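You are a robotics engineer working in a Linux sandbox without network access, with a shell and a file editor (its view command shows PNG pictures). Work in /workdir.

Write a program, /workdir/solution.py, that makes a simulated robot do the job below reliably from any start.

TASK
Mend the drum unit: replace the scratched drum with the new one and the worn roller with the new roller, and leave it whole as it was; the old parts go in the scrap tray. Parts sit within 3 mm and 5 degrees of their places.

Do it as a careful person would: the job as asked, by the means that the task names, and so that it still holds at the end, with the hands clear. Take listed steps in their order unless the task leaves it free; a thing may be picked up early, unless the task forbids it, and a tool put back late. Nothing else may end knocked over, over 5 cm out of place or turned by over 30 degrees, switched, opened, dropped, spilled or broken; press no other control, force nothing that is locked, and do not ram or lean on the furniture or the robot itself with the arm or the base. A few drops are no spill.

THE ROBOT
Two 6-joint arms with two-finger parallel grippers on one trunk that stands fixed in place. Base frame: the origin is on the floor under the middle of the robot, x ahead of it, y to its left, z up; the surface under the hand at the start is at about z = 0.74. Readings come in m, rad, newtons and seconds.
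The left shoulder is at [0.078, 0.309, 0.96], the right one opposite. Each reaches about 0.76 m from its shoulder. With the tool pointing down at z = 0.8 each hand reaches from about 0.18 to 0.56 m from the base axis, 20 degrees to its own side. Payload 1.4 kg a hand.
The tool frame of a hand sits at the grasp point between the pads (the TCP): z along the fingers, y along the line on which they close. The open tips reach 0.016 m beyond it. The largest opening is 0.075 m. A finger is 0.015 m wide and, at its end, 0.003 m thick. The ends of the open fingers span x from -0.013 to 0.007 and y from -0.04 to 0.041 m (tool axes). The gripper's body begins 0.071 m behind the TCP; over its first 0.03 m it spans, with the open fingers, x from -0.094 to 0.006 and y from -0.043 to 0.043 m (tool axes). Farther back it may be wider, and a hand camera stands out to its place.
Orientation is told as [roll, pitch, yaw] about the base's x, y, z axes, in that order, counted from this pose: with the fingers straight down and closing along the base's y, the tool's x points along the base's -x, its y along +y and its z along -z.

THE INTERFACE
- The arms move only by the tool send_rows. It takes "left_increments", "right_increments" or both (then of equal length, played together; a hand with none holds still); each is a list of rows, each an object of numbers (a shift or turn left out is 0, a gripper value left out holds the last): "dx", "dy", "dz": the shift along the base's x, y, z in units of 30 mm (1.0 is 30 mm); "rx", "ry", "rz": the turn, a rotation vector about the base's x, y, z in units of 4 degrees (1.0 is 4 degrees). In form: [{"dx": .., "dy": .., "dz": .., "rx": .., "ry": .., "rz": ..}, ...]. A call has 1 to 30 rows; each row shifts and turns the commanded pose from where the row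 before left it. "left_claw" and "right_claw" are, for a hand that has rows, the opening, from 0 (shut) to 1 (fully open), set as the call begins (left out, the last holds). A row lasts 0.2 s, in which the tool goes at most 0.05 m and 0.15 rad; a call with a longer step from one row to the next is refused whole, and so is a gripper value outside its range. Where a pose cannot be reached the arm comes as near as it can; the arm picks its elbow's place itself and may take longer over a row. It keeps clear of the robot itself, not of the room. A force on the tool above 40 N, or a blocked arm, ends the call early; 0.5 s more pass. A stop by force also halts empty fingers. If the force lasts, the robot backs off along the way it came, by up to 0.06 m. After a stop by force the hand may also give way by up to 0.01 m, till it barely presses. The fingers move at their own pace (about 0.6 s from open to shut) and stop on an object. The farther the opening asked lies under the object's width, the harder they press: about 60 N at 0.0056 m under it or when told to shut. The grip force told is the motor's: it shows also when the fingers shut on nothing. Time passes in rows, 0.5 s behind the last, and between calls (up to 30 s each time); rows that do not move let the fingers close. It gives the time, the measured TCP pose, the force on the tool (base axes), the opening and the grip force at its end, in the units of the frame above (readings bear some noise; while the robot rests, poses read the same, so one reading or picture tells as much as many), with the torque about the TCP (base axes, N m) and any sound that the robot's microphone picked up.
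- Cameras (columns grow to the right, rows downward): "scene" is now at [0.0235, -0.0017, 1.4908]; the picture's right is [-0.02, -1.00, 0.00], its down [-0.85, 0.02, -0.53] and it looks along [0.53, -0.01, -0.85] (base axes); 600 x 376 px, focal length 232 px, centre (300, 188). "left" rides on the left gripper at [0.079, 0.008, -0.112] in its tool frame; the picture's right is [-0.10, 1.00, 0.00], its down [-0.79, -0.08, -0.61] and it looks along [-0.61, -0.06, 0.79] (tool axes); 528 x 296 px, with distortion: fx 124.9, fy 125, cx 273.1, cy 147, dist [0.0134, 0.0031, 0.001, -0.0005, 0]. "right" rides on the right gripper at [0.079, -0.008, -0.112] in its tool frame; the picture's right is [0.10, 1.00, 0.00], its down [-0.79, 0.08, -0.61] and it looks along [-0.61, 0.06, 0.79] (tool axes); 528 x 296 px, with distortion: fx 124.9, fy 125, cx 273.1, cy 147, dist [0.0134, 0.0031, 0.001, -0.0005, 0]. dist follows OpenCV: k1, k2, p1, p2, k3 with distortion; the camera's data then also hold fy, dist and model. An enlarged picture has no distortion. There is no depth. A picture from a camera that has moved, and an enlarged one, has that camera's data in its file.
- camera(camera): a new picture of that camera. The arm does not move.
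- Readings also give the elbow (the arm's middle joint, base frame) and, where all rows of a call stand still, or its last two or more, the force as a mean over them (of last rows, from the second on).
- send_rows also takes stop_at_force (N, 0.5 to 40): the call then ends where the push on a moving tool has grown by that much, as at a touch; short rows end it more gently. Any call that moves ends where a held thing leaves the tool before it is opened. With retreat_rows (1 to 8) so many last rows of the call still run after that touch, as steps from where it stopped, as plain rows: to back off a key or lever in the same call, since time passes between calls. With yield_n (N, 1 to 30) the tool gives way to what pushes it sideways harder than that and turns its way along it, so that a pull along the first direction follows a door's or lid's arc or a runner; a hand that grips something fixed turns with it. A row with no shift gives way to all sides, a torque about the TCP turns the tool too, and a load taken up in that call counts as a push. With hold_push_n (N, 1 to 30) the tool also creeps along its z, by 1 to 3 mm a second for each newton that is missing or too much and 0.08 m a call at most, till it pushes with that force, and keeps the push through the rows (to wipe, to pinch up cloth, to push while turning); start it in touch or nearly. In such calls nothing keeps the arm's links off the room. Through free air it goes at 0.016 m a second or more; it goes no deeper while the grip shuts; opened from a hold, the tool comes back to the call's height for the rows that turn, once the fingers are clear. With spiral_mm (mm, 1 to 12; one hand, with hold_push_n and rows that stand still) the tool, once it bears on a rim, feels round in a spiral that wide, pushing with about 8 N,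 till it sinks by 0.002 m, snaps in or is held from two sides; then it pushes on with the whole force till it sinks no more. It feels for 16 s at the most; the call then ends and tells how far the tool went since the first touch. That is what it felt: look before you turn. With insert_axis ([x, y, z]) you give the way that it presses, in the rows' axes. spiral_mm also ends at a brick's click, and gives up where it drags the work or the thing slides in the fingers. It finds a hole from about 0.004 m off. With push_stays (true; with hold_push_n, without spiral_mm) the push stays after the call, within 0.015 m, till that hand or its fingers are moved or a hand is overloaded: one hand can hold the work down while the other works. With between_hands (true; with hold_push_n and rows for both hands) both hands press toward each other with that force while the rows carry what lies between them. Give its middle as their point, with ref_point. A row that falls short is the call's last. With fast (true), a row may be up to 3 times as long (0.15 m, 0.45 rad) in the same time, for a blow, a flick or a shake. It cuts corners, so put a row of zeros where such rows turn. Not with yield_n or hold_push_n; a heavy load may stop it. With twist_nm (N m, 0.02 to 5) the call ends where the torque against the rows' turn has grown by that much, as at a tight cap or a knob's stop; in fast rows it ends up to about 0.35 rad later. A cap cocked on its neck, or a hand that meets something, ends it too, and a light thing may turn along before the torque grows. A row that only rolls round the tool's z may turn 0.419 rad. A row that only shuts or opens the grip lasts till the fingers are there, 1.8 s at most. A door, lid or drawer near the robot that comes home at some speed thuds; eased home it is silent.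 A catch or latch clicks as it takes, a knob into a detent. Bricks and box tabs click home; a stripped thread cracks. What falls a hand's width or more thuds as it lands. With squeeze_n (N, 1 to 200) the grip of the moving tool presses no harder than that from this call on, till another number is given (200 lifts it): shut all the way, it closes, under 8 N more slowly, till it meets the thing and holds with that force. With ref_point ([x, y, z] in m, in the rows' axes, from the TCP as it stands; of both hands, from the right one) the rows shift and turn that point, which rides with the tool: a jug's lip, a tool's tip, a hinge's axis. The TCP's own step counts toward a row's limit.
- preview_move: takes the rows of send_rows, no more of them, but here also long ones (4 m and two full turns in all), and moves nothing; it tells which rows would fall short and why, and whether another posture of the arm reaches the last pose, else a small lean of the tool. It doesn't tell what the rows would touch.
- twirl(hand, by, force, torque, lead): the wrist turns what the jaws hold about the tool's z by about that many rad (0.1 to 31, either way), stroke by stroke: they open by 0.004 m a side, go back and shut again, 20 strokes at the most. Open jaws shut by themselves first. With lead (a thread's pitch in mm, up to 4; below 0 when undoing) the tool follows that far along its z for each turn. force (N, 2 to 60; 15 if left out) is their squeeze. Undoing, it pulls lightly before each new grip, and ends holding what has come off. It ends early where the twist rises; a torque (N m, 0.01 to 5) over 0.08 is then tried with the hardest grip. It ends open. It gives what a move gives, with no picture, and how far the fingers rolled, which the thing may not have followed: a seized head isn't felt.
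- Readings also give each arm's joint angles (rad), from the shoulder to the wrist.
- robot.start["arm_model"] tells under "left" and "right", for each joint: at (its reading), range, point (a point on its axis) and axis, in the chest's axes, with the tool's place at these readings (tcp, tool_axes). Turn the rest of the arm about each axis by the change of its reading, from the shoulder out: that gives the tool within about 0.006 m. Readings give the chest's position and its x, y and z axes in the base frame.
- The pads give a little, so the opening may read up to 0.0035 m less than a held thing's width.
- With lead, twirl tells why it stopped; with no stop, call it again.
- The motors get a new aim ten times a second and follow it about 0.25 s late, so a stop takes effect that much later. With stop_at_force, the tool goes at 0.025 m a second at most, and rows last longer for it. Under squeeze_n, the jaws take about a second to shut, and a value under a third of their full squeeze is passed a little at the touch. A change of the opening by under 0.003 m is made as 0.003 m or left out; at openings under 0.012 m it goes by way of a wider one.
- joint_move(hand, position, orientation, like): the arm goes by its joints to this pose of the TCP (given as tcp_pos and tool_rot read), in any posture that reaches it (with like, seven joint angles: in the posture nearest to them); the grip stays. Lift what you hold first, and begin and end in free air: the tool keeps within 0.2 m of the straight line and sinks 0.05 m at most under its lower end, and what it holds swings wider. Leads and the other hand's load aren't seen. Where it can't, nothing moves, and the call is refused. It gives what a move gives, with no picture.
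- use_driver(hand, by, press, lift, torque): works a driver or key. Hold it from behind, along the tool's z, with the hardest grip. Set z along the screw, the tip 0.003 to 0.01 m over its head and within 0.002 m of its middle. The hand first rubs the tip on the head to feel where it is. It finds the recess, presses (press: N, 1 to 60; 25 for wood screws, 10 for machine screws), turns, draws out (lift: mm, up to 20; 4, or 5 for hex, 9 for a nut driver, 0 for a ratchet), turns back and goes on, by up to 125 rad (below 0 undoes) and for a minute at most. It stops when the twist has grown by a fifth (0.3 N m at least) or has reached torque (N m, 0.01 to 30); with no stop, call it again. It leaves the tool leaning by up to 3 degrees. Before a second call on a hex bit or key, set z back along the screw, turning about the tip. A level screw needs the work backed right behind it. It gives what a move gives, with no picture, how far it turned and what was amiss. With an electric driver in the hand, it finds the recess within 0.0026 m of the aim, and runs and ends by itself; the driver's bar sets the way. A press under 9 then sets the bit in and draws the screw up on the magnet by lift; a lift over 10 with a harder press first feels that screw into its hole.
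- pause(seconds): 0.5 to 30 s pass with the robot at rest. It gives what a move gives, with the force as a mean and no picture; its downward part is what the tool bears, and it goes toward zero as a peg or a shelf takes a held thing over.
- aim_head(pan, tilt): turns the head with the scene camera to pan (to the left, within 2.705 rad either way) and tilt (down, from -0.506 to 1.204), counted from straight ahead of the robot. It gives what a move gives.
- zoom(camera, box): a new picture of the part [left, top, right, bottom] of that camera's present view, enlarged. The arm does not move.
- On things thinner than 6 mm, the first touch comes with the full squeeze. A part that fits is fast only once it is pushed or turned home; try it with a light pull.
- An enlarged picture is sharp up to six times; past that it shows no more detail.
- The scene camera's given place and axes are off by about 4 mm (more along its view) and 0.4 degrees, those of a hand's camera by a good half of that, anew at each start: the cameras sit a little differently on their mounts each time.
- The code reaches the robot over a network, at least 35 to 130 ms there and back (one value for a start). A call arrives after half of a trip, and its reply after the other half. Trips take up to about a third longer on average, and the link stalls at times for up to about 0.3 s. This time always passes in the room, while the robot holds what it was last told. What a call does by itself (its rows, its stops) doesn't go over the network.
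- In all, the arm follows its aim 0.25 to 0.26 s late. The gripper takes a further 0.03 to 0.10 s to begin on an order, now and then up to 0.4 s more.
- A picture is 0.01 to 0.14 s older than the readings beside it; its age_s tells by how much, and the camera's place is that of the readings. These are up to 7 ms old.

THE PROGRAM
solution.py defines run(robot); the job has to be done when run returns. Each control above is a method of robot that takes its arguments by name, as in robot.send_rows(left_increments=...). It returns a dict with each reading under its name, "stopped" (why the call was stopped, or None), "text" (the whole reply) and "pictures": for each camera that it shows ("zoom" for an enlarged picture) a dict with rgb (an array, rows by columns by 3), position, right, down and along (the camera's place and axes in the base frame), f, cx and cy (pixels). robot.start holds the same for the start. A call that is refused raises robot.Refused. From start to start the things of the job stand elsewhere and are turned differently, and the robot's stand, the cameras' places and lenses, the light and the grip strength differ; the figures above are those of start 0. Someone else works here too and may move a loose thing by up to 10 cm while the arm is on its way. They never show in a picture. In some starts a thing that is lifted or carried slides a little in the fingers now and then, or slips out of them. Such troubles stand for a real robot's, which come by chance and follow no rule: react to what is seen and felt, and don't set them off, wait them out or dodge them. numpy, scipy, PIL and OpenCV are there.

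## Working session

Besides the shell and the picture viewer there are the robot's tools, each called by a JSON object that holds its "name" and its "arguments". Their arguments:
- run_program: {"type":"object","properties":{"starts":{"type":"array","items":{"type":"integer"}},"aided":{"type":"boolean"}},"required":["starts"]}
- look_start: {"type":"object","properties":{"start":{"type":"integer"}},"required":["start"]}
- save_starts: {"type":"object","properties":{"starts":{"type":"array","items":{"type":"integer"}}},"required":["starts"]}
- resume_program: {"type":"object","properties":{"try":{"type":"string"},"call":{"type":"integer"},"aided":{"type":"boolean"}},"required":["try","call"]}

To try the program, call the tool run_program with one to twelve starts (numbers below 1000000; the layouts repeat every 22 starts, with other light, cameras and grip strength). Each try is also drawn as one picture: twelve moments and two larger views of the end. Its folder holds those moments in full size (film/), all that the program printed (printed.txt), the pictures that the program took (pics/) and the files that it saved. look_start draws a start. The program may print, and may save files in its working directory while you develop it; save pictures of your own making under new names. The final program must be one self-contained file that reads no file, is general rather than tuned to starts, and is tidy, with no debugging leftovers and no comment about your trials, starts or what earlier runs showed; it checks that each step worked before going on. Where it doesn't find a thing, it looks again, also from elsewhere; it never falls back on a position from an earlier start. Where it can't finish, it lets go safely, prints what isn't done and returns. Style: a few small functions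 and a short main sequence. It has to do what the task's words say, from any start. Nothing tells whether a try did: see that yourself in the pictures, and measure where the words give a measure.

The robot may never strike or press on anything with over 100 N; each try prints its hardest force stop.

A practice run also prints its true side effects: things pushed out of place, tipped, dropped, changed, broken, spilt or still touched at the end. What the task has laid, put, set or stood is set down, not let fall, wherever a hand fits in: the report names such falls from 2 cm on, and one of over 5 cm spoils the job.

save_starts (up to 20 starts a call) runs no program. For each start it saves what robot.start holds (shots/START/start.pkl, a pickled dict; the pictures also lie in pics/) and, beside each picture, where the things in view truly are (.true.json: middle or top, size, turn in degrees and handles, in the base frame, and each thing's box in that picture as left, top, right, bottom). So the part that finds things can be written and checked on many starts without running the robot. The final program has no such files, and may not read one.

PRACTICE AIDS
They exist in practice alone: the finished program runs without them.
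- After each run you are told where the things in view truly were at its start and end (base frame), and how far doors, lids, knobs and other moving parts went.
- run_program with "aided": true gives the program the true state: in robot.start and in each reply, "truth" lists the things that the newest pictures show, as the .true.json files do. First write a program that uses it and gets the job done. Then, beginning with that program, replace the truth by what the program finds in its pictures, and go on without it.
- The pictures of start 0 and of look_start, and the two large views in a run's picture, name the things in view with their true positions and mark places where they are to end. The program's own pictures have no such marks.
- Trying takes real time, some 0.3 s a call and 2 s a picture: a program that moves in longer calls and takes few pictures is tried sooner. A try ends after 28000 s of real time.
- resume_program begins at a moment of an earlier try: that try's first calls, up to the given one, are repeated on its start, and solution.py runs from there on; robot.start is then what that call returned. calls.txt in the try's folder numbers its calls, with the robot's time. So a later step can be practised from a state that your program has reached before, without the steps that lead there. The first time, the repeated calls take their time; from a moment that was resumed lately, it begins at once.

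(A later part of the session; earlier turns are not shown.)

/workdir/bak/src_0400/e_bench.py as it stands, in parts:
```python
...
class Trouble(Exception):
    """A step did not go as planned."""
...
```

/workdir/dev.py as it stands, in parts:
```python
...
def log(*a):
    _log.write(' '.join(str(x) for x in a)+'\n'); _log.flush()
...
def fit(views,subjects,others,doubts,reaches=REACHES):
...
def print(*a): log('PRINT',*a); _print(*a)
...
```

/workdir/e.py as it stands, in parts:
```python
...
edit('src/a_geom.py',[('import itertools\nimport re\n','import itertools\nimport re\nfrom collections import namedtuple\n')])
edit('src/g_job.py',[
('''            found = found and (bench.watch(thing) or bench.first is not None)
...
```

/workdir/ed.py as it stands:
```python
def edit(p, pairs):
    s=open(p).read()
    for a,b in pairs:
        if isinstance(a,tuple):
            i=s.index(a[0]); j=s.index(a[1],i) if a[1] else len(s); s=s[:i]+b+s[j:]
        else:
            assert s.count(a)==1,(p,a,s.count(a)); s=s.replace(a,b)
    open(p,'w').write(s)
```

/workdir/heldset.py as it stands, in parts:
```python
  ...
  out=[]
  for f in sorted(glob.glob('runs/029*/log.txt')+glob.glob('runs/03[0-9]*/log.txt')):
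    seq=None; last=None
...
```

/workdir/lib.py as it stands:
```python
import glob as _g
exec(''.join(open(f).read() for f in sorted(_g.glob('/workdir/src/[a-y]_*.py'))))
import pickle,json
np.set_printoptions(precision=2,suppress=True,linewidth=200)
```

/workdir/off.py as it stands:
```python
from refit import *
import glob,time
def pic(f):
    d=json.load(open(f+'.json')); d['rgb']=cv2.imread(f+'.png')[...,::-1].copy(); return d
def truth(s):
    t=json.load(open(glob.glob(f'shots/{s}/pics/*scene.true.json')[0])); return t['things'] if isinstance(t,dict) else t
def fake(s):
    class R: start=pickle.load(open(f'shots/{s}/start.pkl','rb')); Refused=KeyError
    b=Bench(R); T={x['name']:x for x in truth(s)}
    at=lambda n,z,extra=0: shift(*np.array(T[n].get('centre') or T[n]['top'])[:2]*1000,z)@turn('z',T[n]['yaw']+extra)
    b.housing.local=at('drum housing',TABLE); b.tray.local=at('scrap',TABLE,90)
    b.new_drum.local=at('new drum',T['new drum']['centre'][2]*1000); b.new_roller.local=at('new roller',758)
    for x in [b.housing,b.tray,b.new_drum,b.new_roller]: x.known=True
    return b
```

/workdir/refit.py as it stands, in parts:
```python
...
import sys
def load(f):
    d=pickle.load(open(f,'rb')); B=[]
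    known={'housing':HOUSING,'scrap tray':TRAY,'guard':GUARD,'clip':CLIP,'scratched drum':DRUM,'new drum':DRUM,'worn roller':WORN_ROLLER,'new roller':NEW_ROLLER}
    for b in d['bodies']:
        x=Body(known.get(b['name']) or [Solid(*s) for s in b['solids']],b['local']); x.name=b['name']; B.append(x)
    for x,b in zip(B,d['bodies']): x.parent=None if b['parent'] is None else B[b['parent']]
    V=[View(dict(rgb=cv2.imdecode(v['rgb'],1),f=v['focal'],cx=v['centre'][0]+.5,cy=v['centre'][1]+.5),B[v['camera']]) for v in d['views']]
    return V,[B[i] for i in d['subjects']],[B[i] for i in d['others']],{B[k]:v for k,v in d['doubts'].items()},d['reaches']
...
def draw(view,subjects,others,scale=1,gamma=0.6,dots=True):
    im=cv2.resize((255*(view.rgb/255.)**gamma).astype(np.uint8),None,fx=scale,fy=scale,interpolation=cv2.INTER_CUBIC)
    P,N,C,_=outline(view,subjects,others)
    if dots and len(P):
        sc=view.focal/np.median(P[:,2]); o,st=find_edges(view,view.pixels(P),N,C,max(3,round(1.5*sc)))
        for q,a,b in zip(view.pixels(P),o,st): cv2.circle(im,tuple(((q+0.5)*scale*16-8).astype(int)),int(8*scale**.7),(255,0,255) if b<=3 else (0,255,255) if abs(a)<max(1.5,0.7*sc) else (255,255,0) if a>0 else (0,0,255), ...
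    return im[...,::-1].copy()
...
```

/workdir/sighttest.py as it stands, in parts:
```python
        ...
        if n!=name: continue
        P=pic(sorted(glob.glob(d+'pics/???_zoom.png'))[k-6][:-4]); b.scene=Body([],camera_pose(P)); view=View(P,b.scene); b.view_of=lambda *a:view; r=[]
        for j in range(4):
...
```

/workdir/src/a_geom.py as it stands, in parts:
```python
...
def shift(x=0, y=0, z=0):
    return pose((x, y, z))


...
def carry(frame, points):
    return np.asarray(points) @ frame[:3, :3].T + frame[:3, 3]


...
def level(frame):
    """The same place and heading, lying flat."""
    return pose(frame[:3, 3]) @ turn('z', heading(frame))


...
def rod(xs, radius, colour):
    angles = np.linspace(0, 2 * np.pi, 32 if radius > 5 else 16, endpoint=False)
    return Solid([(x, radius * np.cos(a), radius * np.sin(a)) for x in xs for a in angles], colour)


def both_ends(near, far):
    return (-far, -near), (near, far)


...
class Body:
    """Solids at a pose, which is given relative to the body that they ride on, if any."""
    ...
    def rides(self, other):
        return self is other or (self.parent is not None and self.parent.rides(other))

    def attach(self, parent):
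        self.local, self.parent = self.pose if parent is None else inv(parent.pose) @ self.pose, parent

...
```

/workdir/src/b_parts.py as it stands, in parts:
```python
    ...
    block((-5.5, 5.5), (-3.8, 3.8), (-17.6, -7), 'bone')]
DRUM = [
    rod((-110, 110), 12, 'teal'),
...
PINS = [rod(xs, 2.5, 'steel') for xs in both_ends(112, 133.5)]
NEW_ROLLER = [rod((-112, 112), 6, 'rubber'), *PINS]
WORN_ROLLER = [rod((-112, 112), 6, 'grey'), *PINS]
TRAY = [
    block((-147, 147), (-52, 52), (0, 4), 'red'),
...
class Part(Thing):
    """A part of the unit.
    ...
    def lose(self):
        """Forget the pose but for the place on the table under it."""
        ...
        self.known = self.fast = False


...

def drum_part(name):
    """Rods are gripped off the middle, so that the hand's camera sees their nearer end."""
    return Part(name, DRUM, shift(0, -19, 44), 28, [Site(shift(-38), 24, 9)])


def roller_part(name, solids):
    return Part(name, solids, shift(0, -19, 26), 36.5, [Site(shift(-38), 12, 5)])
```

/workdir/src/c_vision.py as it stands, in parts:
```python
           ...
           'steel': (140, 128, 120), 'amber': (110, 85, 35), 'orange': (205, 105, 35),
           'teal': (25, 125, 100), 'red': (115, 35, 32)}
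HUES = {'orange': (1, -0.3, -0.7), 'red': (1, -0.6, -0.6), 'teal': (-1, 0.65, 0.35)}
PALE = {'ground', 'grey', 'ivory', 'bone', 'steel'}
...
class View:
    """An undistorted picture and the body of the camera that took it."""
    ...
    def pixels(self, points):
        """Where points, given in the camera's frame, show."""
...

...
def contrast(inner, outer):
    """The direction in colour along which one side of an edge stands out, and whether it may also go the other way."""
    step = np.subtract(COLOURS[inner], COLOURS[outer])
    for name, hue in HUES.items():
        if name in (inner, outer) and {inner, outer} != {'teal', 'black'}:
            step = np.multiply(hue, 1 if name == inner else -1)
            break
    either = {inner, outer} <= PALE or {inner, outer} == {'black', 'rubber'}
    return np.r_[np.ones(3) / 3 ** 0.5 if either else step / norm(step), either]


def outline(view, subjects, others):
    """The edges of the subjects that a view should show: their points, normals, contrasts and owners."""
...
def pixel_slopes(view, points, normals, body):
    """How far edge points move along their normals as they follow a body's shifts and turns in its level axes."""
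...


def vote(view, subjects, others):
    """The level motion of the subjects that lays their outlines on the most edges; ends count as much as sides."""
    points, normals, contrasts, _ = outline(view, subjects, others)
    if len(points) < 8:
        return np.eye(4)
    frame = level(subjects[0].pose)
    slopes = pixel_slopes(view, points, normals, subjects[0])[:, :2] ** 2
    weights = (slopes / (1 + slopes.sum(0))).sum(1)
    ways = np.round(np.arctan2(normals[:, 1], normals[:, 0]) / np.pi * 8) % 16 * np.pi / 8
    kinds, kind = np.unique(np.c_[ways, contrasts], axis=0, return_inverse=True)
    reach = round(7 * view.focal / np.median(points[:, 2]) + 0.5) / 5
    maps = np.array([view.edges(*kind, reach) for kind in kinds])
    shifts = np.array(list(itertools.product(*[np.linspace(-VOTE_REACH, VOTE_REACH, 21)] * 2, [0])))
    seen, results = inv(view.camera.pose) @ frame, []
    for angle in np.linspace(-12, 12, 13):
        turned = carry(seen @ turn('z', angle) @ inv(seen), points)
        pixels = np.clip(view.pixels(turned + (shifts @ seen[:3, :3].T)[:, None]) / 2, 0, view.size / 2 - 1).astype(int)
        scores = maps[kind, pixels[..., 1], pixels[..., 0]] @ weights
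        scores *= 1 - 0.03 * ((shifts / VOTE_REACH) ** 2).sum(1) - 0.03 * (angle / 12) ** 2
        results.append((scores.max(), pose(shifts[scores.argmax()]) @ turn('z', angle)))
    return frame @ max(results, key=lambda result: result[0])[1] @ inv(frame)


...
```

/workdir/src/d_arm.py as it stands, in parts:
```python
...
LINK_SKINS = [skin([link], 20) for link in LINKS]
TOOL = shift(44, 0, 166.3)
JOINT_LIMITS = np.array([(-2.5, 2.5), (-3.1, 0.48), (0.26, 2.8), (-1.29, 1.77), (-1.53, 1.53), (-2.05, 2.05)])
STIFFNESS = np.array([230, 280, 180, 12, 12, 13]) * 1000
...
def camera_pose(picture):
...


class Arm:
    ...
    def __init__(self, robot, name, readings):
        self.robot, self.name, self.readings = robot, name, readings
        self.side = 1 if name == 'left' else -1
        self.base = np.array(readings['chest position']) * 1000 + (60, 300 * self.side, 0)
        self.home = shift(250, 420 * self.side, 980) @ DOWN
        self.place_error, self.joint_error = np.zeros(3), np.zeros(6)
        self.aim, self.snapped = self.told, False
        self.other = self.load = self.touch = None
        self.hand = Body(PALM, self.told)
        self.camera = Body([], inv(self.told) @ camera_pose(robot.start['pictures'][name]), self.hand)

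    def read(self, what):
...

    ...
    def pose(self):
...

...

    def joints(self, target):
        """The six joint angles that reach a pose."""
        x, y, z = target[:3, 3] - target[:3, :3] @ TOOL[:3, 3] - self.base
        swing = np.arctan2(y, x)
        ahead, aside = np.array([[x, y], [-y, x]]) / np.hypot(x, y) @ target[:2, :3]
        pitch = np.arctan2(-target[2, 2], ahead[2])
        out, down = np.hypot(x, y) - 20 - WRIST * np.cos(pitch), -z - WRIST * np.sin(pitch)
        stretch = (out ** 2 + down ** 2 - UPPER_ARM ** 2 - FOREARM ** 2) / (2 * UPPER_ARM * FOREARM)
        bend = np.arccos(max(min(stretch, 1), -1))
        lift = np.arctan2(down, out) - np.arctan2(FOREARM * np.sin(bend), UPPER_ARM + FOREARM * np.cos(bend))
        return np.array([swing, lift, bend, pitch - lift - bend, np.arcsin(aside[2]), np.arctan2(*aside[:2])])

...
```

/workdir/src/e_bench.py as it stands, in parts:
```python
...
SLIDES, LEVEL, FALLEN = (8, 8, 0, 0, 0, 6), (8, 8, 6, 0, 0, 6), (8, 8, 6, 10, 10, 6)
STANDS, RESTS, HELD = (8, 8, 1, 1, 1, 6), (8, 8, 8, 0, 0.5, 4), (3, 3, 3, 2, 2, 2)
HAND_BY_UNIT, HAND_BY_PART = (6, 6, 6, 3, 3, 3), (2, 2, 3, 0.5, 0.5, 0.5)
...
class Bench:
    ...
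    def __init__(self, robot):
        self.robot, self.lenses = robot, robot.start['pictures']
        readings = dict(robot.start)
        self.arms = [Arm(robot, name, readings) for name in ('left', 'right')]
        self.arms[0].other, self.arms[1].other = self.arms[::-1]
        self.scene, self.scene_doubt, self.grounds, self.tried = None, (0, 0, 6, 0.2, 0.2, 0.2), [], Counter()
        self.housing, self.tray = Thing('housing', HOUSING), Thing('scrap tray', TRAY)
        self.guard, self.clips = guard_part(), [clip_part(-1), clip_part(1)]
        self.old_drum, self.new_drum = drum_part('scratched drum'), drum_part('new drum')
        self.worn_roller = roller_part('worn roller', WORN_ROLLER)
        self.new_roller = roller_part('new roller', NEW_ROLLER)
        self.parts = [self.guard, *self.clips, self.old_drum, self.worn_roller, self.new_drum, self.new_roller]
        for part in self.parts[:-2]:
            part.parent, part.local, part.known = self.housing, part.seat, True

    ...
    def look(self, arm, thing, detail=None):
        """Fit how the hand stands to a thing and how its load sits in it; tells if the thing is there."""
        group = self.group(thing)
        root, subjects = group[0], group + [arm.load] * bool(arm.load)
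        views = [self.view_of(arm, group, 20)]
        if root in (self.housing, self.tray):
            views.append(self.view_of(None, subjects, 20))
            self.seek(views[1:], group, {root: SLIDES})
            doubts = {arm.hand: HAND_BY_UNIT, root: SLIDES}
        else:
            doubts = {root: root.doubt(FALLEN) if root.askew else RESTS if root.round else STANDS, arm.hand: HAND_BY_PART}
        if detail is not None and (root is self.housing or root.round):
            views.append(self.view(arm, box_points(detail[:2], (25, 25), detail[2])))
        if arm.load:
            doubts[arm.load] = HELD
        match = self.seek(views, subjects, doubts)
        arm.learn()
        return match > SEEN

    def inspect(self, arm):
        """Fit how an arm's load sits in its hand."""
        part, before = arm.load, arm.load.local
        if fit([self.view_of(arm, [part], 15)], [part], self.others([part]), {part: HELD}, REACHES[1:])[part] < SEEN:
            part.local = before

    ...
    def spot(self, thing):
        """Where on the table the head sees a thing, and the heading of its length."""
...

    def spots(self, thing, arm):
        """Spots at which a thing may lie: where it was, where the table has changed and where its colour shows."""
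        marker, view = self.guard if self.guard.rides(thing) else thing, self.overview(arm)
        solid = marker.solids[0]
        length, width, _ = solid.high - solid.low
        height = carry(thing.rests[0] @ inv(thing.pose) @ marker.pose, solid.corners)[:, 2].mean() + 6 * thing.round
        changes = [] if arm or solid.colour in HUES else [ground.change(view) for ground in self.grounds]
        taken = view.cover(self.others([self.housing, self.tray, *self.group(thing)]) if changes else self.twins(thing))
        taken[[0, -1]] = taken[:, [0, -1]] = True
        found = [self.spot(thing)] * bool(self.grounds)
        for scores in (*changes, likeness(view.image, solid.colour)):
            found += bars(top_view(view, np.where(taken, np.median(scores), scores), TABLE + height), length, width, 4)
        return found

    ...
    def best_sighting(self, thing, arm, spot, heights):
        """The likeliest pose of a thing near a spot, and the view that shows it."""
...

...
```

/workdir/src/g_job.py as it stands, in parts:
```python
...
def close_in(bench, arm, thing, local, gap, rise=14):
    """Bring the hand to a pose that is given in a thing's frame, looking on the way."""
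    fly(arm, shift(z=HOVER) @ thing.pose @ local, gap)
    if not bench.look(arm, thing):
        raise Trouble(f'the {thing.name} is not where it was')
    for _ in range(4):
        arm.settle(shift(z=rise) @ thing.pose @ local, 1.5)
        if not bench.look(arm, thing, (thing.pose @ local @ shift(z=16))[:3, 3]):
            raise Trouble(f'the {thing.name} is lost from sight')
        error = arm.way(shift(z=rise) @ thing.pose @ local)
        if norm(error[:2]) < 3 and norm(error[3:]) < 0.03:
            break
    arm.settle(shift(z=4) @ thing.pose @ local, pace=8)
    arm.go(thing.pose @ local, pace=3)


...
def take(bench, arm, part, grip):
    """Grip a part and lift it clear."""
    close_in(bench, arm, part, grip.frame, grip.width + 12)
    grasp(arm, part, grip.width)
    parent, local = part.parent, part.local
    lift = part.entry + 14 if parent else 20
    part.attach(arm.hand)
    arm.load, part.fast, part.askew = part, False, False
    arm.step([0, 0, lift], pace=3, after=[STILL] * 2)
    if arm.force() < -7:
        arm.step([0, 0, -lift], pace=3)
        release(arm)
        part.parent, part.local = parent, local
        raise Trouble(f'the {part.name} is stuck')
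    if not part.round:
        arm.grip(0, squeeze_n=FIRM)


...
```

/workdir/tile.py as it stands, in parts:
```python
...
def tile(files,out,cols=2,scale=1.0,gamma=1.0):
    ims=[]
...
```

```bash
cd /workdir; python3 - <<'E'
from ed import edit
edit('sighttest.py',[("P=pic(sorted(glob.glob(d+'pics/???_zoom.png'))[k-6][:-4])","P=min((pic(f[:-4]) for f in sorted(glob.glob(d+'pics/0[0-2]?_zoom.png'))[max(k-9,0):k-3]),key=lambda P:norm(View(P,None).pixels(carry(inv(camera_pose(P)),(*spot[:2],755)))-(300,188))+1e3*(P['f']<600))")])
E
export OMP_NUM_THREADS=1 OPENBLAS_NUM_THREADS=1; (python3 sighttest.py 'new drum' 'scrap tray' > hb.txt 2>&1 &); python3 sighttest.py 'new roller'; sleep 15; cat hb.txt; grep -h ' s00[2-5] ' runs/03[4-9]*/log.txt | cut -c1-60 | grep -E 'roller|tray'
```

```text
runs/034_start9/ new roller [[0.49, 76.01], [0.47, 74.18], [0.46, 73.27], [0.49, 63.95]]
runs/035_start16/ new roller [[0.32, 10.21], [0.22, -15.29], [0.34, 10.08], [0.26, -13.95]]
runs/036_start10/ new roller [[0.45, 24.17], [0.35, 22.43], [0.34, 21.85], [0.38, 23.81]]
runs/036_start13/ new drum [[0.52, 70.28], [0.43, 64.16], [0.43, 63.85], [0.43, 64.02]]
new drum (15, 4, 2) mean [  0.89 119.75] bad 0.06666666666666667 14s
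runs/034_start9/ scrap tray [[0.76, 118.83], [0.65, 108.97], [0.76, 117.99], [0.74, 116.33]]
runs/035_start16/ scrap tray [[0.06, -27.56], [0.06, -28.21], [0.06, -27.97], [0.06, -28.25]]
runs/036_start11/ scrap tray [[0.62, 85.25], [0.01, 14.22], [0.65, 96.26], [0.01, -4.43]]
   s002 scrap tray [ 579. -271.    0.] ev 138 m 0.83  [ 557.
   s002 scrap tray [525.  88. 108.] ev -51 m 0.01  [492.9  9
   s003 scrap tray [ 629. -173.    0.] ev 145 m 0.90  [ 606.
   s005 new roller [470.  70. 108.] ev 13 m 0.36  [471.1  68
   s002 scrap tray [ 541. -179.  168.] ev 135 m 0.90  [ 530.
   s004 new roller [455.   5. 141.] ev 14 m 0.13  [437.8  20
   s005 new roller [421.  35. 138.] ev 9 m 0.14  [423.4  36.
   s002 scrap tray [ 571. -121.    0.] ev 127 m 0.89  [ 551.
   s004 new roller [503. 298.   6.] ev 39 m 0.54  [504.  295
   s005 new roller [388. 180.  42.] ev 31 m 0.31  [381.4 170
   s002 scrap tray [ 583. -223.    0.] ev 141 m 0.90  [ 559.
   s002 scrap tray [ 573. -271.    0.] ev 143 m 0.85  [ 552.
   s004 new roller [374.  33.  42.] ev 61 m 0.31  [379.3  34
   s005 new roller [538. 167.  12.] ev 100 m 0.74  [531.9 16
   s002 scrap tray [ 581. -211.    0.] ev 139 m 0.90  [ 558.
   s004 new roller [386. -29. 126.] ev 45 m 0.37  [379.6 -10
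   s005 new roller [499. 195.   0.] ev 116 m 0.91  [492.5 19
   s002 scrap tray [ 579. -225.    0.] ev 143 m 0.92  [ 558.
   s004 new roller [384.  42.  48.] ev 31 m 0.24  [367.6  24
   s005 new roller [514. 220.   3.] ev 109 m 0.84  [510.2 21
   s002 scrap tray [ 583. -165.    0.] ev 129 m 0.87  [ 561.
   s004 new roller [430.  41.  99.] ev -8 m 0.30  [428.9  40
   s005 new roller [586. 294.   3.] ev 110 m 0.85  [581.5 29
   s002 scrap tray [508.  38. 117.] ev -48 m 0.01  [490.3   
   s003 scrap tray [ 579. -213.    0.] ev 137 m 0.89  [ 557.
   s005 new roller [469. -13. 117.] ev 34 m 0.41  [465.6  15
   s002 scrap tray [ 571. -121.    0.] ev 128 m 0.90  [ 551.
   s004 new roller [503. 298.   6.] ev 40 m 0.55  [499.9 292
   s005 new roller [388. 180.  42.] ev 11 m 0.28  [389.9 178
   s002 scrap tray [ 573. -271.    0.] ev 141 m 0.83  [ 552.
   s004 new roller [374.  33.  42.] ev 59 m 0.27  [379.3  34
   s005 new roller [538. 167.  12.] ev 99 m 0.74  [531.9 164
   s002 scrap tray [ 581. -211.    0.] ev 142 m 0.91  [ 558.
   s004 new roller [386. -29. 126.] ev 45 m 0.37  [379.4 -10
   s005 new roller [499. 195.   0.] ev 116 m 0.90  [492.7 19
   s002 scrap tray [ 573. -121.    0.] ev 124 m 0.90  [ 551.
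   s004 new roller [503. 298.   6.] ev 37 m 0.53  [500.1 292
   s005 new roller [389. 181.  42.] ev 39 m 0.40  [391.3 175
   s002 scrap tray [ 573. -271.    0.] ev 142 m 0.83  [ 552.
   s004 new roller [374.  33.  42.] ev 59 m 0.28  [379.6  34
   s005 new roller [538. 167.  12.] ev 99 m 0.74  [531.9 164Traceback (most recent call last):
  File "/workdir/sighttest.py", line 17, in <module>
    P=min((pic(f[:-4]) for f in sorted(glob.glob(d+'pics/0[0-2]?_zoom.png'))[max(k-9,0):k-3]),key=lambda P:norm(View(P,None).pixels(carry(inv(camera_pose(P)),(*spot[:2],755)))-(300,188))+1e3*(P['f']<600)); b.scene=Body([],camera_pose(P)); view=View(P,b.scene); b.view_of=lambda *a:view; r=[]
ValueError: min() iterable argument is empty
```

```bash
cd /workdir; cat > sighttest.py <<'E'
import sys,re
from off import *
cases=[]
for f in sorted(glob.glob('runs/03[3-9]*/log.txt')):
    T=open(f).read().split('bring')[0]; Z=[]
    for name in sys.argv[1:]:
        S=[(float(m[2]),[float(x) for x in m[1].split()]) for m in re.finditer(r's\d+ '+name+r' \[([^]]*)\] ev -?\d+ m ([\d.]+)',T)]
        if not S: continue
        Z=Z or [pic(p[:-4]) for p in sorted(glob.glob(f[:-7]+'pics/0[0-2]?_zoom.png'))]
        spot=max(S)[1]
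        P=min(Z,key=lambda P:norm(View(P,None).pixels(carry(inv(camera_pose(P)),(*spot[:2],755)))-(300,188))+1e3*(P['f']<600))
        cases.append((f[5:16],name,P,spot))
b=fake(0); rng=np.random.default_rng(0)
for name in sys.argv[1:]:
    thing=next(t for t in (b.housing,b.tray,*b.parts) if t.name==name); out=[]; t0=time.time()
    for t in (b.housing,b.tray,b.new_drum,b.new_roller): t.known=False
    for p in b.parts[:-2]: p.known=thing is b.housing
    for a in b.arms: a.bodies=lambda:[]
    for d,n,P,spot in cases:
        if n!=name: continue
        b.scene=Body([],camera_pose(P)); view=View(P,b.scene); b.view_of=lambda *a:view; r=[]
        for j in range(4):
            s,_=b.best_sighting(thing,None,np.array(spot)+(j>0)*rng.normal(size=3)*(4,4,2),()); r.append((s.match,s.weight))
        out.append(r)
        if min(x[0] for x in r)<0.72: print(d,name,np.round(r,2).tolist(),flush=True)
    out=np.array(out); print(name,out.shape,'mean',out.mean((0,1)),'bad',(out[...,0]<0.72).mean(),'%.0fs'%(time.time()-t0))
E
export OMP_NUM_THREADS=1 OPENBLAS_NUM_THREADS=1; (python3 sighttest.py 'new drum' 'scrap tray' > hb.txt 2>&1 &); python3 sighttest.py 'new roller'; sleep 15; cat hb.txt
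```

```text
036_start10 new roller [[0.79, 108.48], [0.8, 108.37], [0.48, 68.01], [0.8, 108.19]]
036_start13 new roller [[0.45, 15.64], [0.82, 75.52], [0.82, 75.43], [0.82, 75.43]]
036_start20 new roller [[0.74, 99.38], [0.74, 99.54], [0.46, 23.44], [0.74, 98.79]]
038_start17 new roller [[0.72, 95.27], [0.72, 95.19], [0.74, 96.97], [0.74, 97.03]]
039_start17 new roller [[0.72, 95.41], [0.74, 97.73], [0.72, 95.45], [0.72, 96.08]]
new roller (15, 4, 2) mean [  0.8  101.35] bad 0.13333333333333333 9s
036_start13 new drum [[0.52, 70.28], [0.43, 64.16], [0.43, 63.85], [0.43, 64.02]]
new drum (15, 4, 2) mean [  0.89 119.75] bad 0.06666666666666667 10s
034_start9/ scrap tray [[0.76, 118.83], [0.65, 108.97], [0.76, 117.99], [0.74, 116.33]]
035_start16 scrap tray [[0.9, 139.42], [0.34, 43.63], [0.9, 151.28], [0.58, 86.37]]
036_start11 scrap tray [[0.62, 85.25], [0.01, 14.22], [0.65, 96.26], [0.01, -4.43]]
036_start19 scrap tray [[0.92, 146.24], [0.92, 146.4], [0.34, 43.53], [0.92, 146.3]]
038_start11 scrap tray [[0.62, 82.86], [0.64, 92.47], [0.63, 87.14], [0.66, 99.33]]
039_start11 scrap tray [[0.62, 83.96], [0.66, 98.83], [0.01, -5.79], [0.64, 95.63]]
scrap tray (15, 4, 2) mean [  0.78 121.9 ] bad 0.26666666666666666 11s
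```

```bash
cd /workdir; python3 - <<'E'
from ed import edit
edit('src/c_vision.py',[
("""    points, normals, contrasts, _ = outline(view, subjects, others)
    if len(points) < 8:
        return np.eye(4)
    frame = level(subjects[0].pose)
    slopes = pixel_slopes(view, points, normals, subjects[0])[:, :2] ** 2
    weights = (slopes / (1 + slopes.sum(0))).sum(1)
""","""    points, normals, contrasts, _ = outline(view, subjects, others)
    if len(points) < 8:
        return np.eye(4)
    frame = level(subjects[0].pose)
    slopes = pixel_slopes(view, points, normals, subjects[0])[:, :2] ** 2
    shares = np.cumsum((slopes / (1 + slopes.sum(0))).sum(1))
    picks, weights = np.unique(np.searchsorted(shares, np.linspace(0, shares[-1], 150)), return_counts=True)
    points, normals, contrasts = points[picks], normals[picks], contrasts[picks]
"""),
("np.linspace(-12, 12, 13)","np.linspace(-12, 12, 25 if np.ptp(subjects[0].corners, axis=0).max() > 100 else 7)"),
("'teal': (-1, 0.65, 0.35)","'teal': (-1, 0.35, 0.1)")])
edit('src/e_bench.py',[("""        height = carry(thing.rests[0] @ inv(thing.pose) @ marker.pose, solid.corners)[:, 2].mean() + 6 * thing.round
""","""        height = carry(thing.rests[0] @ inv(thing.pose), marker.corners)[:, 2].mean() + 6 * thing.round
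""")])
E
export OMP_NUM_THREADS=1 OPENBLAS_NUM_THREADS=1; (python3 sighttest.py 'new drum' housing > hb.txt 2>&1 &); python3 sighttest.py 'new roller'; sleep 75; cat hb.txt; python3 refit.py runs/039_start11/f631.pkl;  python3 refit.py runs/039_start11/f637.pkl
```

```text
038_start17 new roller [[0.74, 97.29], [0.74, 96.53], [0.74, 96.41], [0.72, 95.21]]
039_start17 new roller [[0.74, 97.36], [0.74, 96.45], [0.72, 95.32], [0.72, 96.08]]
new roller (15, 4, 2) mean [  0.82 104.22] bad 0.05 12s
036_start13 new drum [[0.64, 77.12], [0.64, 77.02], [0.65, 77.7], [0.67, 79.21]]
new drum (15, 4, 2) mean [  0.9  109.54] bad 0.06666666666666667 13s
038_start11 housing [[0.73, 282.05], [0.73, 282.3], [0.38, 209.89], [0.43, 221.09]]
039_start11 housing [[0.73, 282.13], [0.43, 220.69], [0.73, 281.64], [0.34, 194.42]]
housing (15, 4, 2) mean [  0.82 321.  ] bad 0.06666666666666667 45s
[('scratched drum', 0.59)] [('scratched drum', array([ 0.5, -3.8, -2.1, -0. , -0.1, -0.5])), ('hand', array([-0. ,  0.2, -0.3, -0. ,  0.1, -0. ]))] [426.8  64.7 752.   -0.    0.   33.2]
[('scratched drum', 0.74)] [('scratched drum', array([-0. , -0.3,  0.2,  0. , -0. , -0.2])), ('cam', array([-0.,  0.,  0., -0., -0., -0.]))] [424.4  67.4 754.3   0.    0.1  33.6]
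```

```bash
cd /workdir; cat > regress.py <<'E'
import re,glob,sys
from refit import *
res={}
for f in sorted(glob.glob('runs/029*/log.txt')+glob.glob('runs/03[2-9]*/log.txt')):
    last=None;n=0
    for l in open(f):
        m=re.match(r'  (f\d+) (#\d+) v(\d) (\w+?)(\d+) .*\| at',l)
        if not m or m[4] not in sys.argv[1:] or m[2]==last: continue
        last=m[2]; n+=1
        if n>14: break
        p=f.replace('log.txt',m[1]+'.pkl')
        try: V,S,O,D,R=load(p)
        except Exception: continue
        M=fit(V,S,O,D,R)[S[0]]; res.setdefault((m[4],'hand' if V[0].size[0]==528 else 'head'),[]).append((int(m[5])/100,M,p))
for k,v in res.items():
    a=np.array([x[:2] for x in v]); print(k,len(v),'old',np.percentile(a[:,0],[10,25,50]),'new',np.percentile(a[:,1],[10,25,50]))
    print('   low',[(x[2][5:-4],x[0],round(float(x[1]),2)) for x in v if x[1]<0.55 and max(x[:2])>0.3][:12])
E
export OMP_NUM_THREADS=1 OPENBLAS_NUM_THREADS=1; (python3 regress.py od nd > hb.txt 2>&1 &); python3 regress.py wr nr; sleep 10; cat hb.txt
```

```text
('nr', 'head') 70 old [0.5  0.73 0.79] new [0.49 0.72 0.8 ]
   low [('029_start12/f103', 0.47, 0.39), ('036_start11/f328', 0.41, 0.37), ('036_start21/f1062', 0.36, 0.33), ('036_start21/f1070', 0.5, 0.44), ('039_start11/f776', 0.45, 0.5), ('039_start11/f784', 0.43, 0.26)]
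('wr', 'head') 61 old [0.19 0.52 0.6 ] new [0.17 0.51 0.59]
   low [('029_start12/f076', 0.49, 0.52), ('029_start12/f085', 0.59, 0.51), ('029_start12/f185', 0.56, 0.51), ('029_start14/f087', 0.54, 0.51), ('029_start8/f092', 0.6, 0.51), ('029_start9/f1278', 0.53, 0.5), ('034_start9/f582', 0.56, 0.54), ('036_start11/f296', 0.46, 0.49), ('036_start11/f310', 0.58, 0.55), ('036_start11/f594', 0.58, 0.55), ('036_start19/f277', 0.48, 0.5), ('039_start11/f751', 0.52, 0.49)]
('wr', 'hand') 8 old [0.26 0.49 0.58] new [0.2  0.52 0.66]
   low [('036_start20/f442', 0.36, 0.28)]
('nr', 'hand') 47 old [0.26 0.68 0.75] new [0.24 0.59 0.75]
   low [('029_start12/f090', 0.79, 0.38), ('036_start21/f891', 0.49, 0.49), ('036_start21/f894', 0.49, 0.51), ('039_start11/f787', 0.32, 0.34)]
('nd', 'head') 64 old [0.41 0.59 0.9 ] new [0.53 0.64 0.88]
   low [('029_start14/f011', 0.56, 0.53), ('029_start14/f115', 0.54, 0.54), ('029_start15/f469', 0.94, 0.55), ('029_start8/f010', 0.46, 0.32), ('035_start16/f314', 0.95, 0.31)]
('od', 'head') 60 old [0.09 0.57 0.78] new [0.11 0.69 0.77]
   low [('029_start15/f407', 0.77, 0.54), ('029_start9/f719', 0.34, 0.24)]
('nd', 'hand') 39 old [0.36 0.45 0.82] new [0.33 0.49 0.63]
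   low [('029_start11/f339', 0.88, 0.28), ('029_start13/f020', 0.29, 0.34), ('029_start13/f033', 0.44, 0.4), ('029_start14/f118', 0.45, 0.44), ('029_start14/f121', 0.7, 0.52), ('029_start15/f455', 0.45, 0.41), ('029_start8/f118', 0.43, 0.47), ('036_start13/f834', 0.73, 0.37), ('036_start13/f838', 0.78, 0.54)]
('od', 'hand') 10 old [0.14 0.16 0.3 ] new [0.14 0.15 0.57]
   low [('039_start11/f649', 0.25, 0.54)]
```

```bash
cd /workdir; cat > vw.py <<'E'
import sys
from refit import *
import tile
ims=[]
for p in sys.argv[1:]:
    V,S,O,D,R=load('runs/'+p+'.pkl'); M=fit(V,S,O,D,R); im=draw(V[0],S,O); cv2.putText(im,'%s %.2f'%(p,M[S[0]]),(3,14),0,0.5,(0,255,255),1); ims.append(im)
tile.tile(ims,'t.png',3)
E
python3 vw.py 035_start16/f314 029_start11/f339 036_start13/f834 029_start12/f090 029_start14/f118 029_start8/f118 036_start11/f296 036_start19/f277 039_start11/f751
```

```text
(no output)
```

View /workdir/t.png

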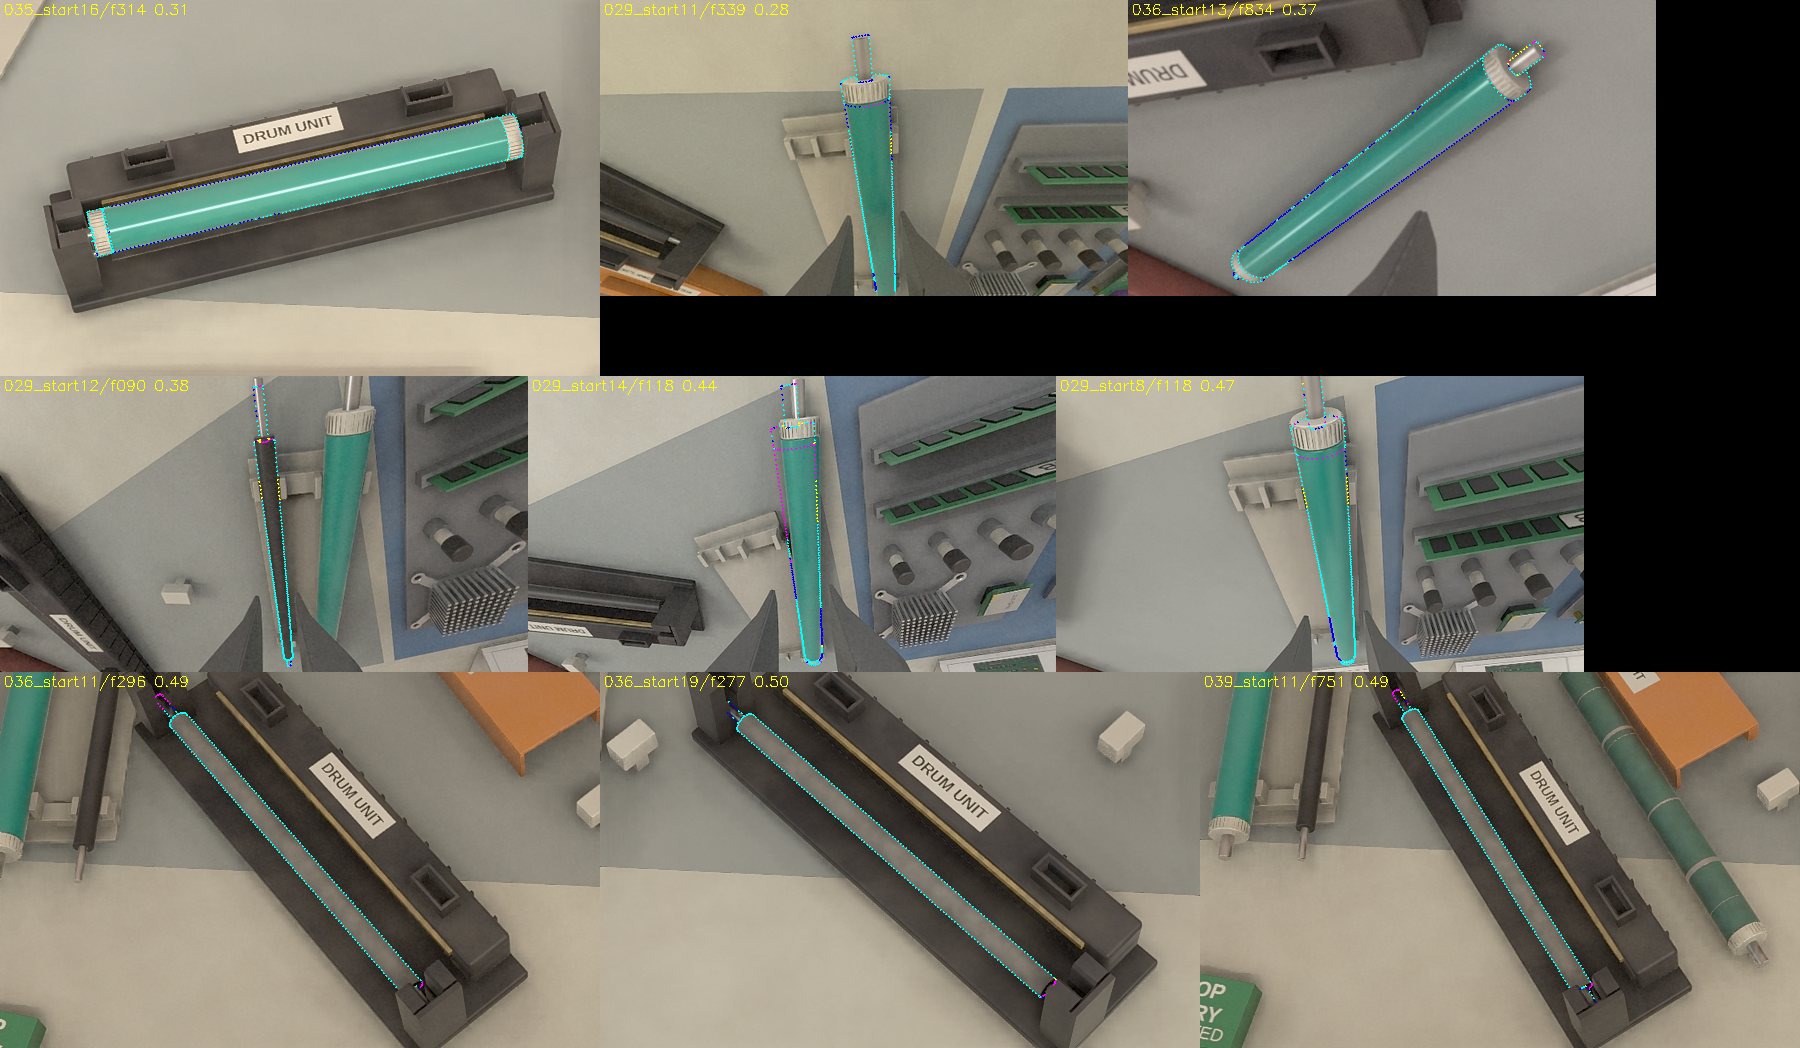

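```bash
cd /workdir; python3 - <<'E'
from ed import edit
edit('src/c_vision.py',[
("'teal': (-1, 0.35, 0.1)}","'teal': (-1, 0.65, 0.35), 'moss': (-1, 0.2, 0)}"),
("'teal': (25, 125, 100), 'red'","'teal': (25, 125, 100), 'moss': (50, 90, 75), 'red'"),
("""        if name in (inner, outer) and {inner, outer} != {'teal', 'black'}:
""","""        if name in (inner, outer) and (name in ('orange', 'red') or 'black' not in (inner, outer)):
""")])
edit('src/b_parts.py',[
(("DRUM = [","PINS = ["),"""HUBS = [*[rod(xs, 12.1, 'ivory') for xs in both_ends(110, 118)],
        *[rod(xs, 3.75, 'steel') for xs in both_ends(118, 133.5)]]
"""),
("""NEW_ROLLER = [rod((-112, 112), 6, 'rubber'), *PINS]
WORN_ROLLER = [rod((-112, 112), 6, 'grey'), *PINS]
""",""),
("def drum_part(name):","def drum_part(name, colour):"),
("    return Part(name, DRUM, shift","    return Part(name, [rod((-110, 110), 12, colour), *HUBS], shift"),
("def roller_part(name, solids):\n    return Part(name, solids, shift","def roller_part(name, colour):\n    return Part(name, [rod((-112, 112), 6, colour), *PINS], shift")])
edit('src/e_bench.py',[
("drum_part('scratched drum'), drum_part('new drum')","drum_part('scratched drum', 'moss'), drum_part('new drum', 'teal')"),
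("""        self.worn_roller = roller_part('worn roller', WORN_ROLLER)
        self.new_roller = roller_part('new roller', NEW_ROLLER)
""","""        self.worn_roller, self.new_roller = roller_part('worn roller', 'grey'), roller_part('new roller', 'rubber')
"""),
("(3, 3, 3, 2, 2, 2)","(1.5, 1.5, 2, 2, 2, 2)"),
("""        if arm.load:
            doubts[arm.load] = HELD
""","""        if arm.load:
            arm.centre_load()
            doubts[arm.load] = HELD
"""),
("""        part, before = arm.load, arm.load.local
""","""        arm.centre_load()
        part, before = arm.load, arm.load.local
""")])
edit('src/d_arm.py',[
("TOOL = shift(44, 0, 166.3)\n","TOOL, PINCH = shift(44, 0, 166.3), np.array([0, 0, 12])\n"),
("self.other = self.load = self.touch = None","self.other = self.load = self.pinched = self.touch = None"),
("""    def joints(self, target):
""","""    def hold(self, part):
        part.attach(self.hand)
        self.load, self.pinched = part, carry(inv(part.local), PINCH)

    def centre_load(self):
        \"\"\"A load may turn about the pads, but it is taken to stay between them.\"\"\"
        self.load.local = pose(PINCH - carry(self.load.local, self.pinched)) @ self.load.local

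    def joints(self, target):
""")])
edit('src/g_job.py',[
("""    part.attach(arm.hand)
    arm.load, part.fast, part.askew = part, False, False
""","""    arm.hold(part)
    part.fast = part.askew = False
"""),
("""    if not bench.look(arm, thing):
        raise Trouble(f'the {thing.name} is not where it was')
    for _ in range(4):
""","""    if not bench.look(arm, thing):
        if not thing.rides(bench.housing):
            thing.lose()
        raise Trouble(f'the {thing.name} is not where it was')
    for _ in range(4):
""")])
edit('refit.py',[("'scratched drum':DRUM,'new drum':DRUM,'worn roller':WORN_ROLLER,'new roller':NEW_ROLLER","'scratched drum':_S[0],'new drum':_S[1],'worn roller':_S[2],'new roller':_S[3]"),
("def load(f):","_S=[drum_part('','moss').solids,drum_part('','teal').solids,roller_part('','grey').solids,roller_part('','rubber').solids]\ndef load(f):")])
E
export OMP_NUM_THREADS=1 OPENBLAS_NUM_THREADS=1; python3 regress.py od nd; for f in 631 637 640 649; do python3 refit.py runs/039_start11/f$f.pkl | cut -c1-40; done
```

```text
('nd', 'head') 64 old [0.41 0.59 0.9 ] new [0.44 0.58 0.89]
   low [('029_start13/f010', 0.51, 0.41), ('029_start14/f008', 0.54, 0.51), ('029_start14/f011', 0.56, 0.48), ('029_start14/f115', 0.54, 0.54), ('029_start15/f008', 0.32, 0.3), ('029_start8/f010', 0.46, 0.43), ('032_start14/f008', 0.6, 0.49), ('036_start13/f009', 0.41, 0.47), ('036_start13/f039', 0.5, 0.53), ('036_start13/f337', 0.41, 0.52), ('036_start13/f501', 0.41, 0.54), ('036_start13/f835', 0.54, 0.54)]
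('od', 'head') 60 old [0.09 0.57 0.78] new [0.13 0.69 0.77]
   low [('029_start15/f407', 0.77, 0.55), ('029_start9/f719', 0.34, 0.2), ('035_start16/f255', 0.8, 0.55)]
('nd', 'hand') 39 old [0.36 0.45 0.82] new [0.38 0.56 0.79]
   low [('029_start13/f020', 0.29, 0.31), ('029_start13/f033', 0.44, 0.44), ('029_start14/f118', 0.45, 0.45), ('029_start15/f455', 0.45, 0.4), ('029_start8/f118', 0.43, 0.43), ('036_start13/f036', 0.56, 0.54), ('036_start13/f666', 0.38, 0.53)]
('od', 'hand') 10 old [0.14 0.16 0.3 ] new [0.12 0.15 0.59]
   low []
[('scratched drum', 0.62)] [('scratched 
[('scratched drum', 0.74)] [('scratched 
[('scratched drum', 0.66)] [('scratched 
[('scratched drum', 0.57)] [('scratched 
```

```bash
cd /workdir; python3 vw.py 036_start13/f009 032_start14/f008 029_start14/f115 036_start13/f835 029_start15/f407 035_start16/f255; grep -E '^  f(009|010|011|039|040|041|835) ' runs/036_start13/log.txt | cut -c1-200
```

```text
  f009 #13 v1 nd41 | nd[0.1 0.7 1.5 0 0 -0.2] | at [548.9 14.9 757.3 92] nd-true[2.9 -2.1 5.3 0]
  f010 #13 v1 nd45 | nd[0.1 0.7 1.4 0 0 -0.2] | at [548.9 15 757.2 92] nd-true[2.9 -2 5.2 0]
  f011 #13 v1 nd41 | nd[0.1 0.7 1.5 0 0 -0.2] | at [548.9 14.9 757.3 92] nd-true[2.9 -2.1 5.3 0]
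  f039 #38 v1 nd50 | nd[0.6 2.4 3.8 0 0 -0.1] | at [549 15 757 91.9] nd-true[3 -2 5 -0.1]
  f040 #38 v1 nd51 | nd[0.6 2.3 3.8 0 0 -0.1] | at [549.1 15 756.9 91.8] nd-true[3.1 -2 4.9 -0.2]
  f041 #38 v1 nd50 | nd[0.6 2.4 3.8 0 0 -0.1] | at [549 15 757 91.9] nd-true[3 -2 5 -0.1]
  f835 #399 v1 nd54 | nd[-2.3 2.2 0.2 0 0 0.2] | at [548.9 14.9 756.7 92.3] nd-true[2.9 -2.1 4.7 0.3]
```

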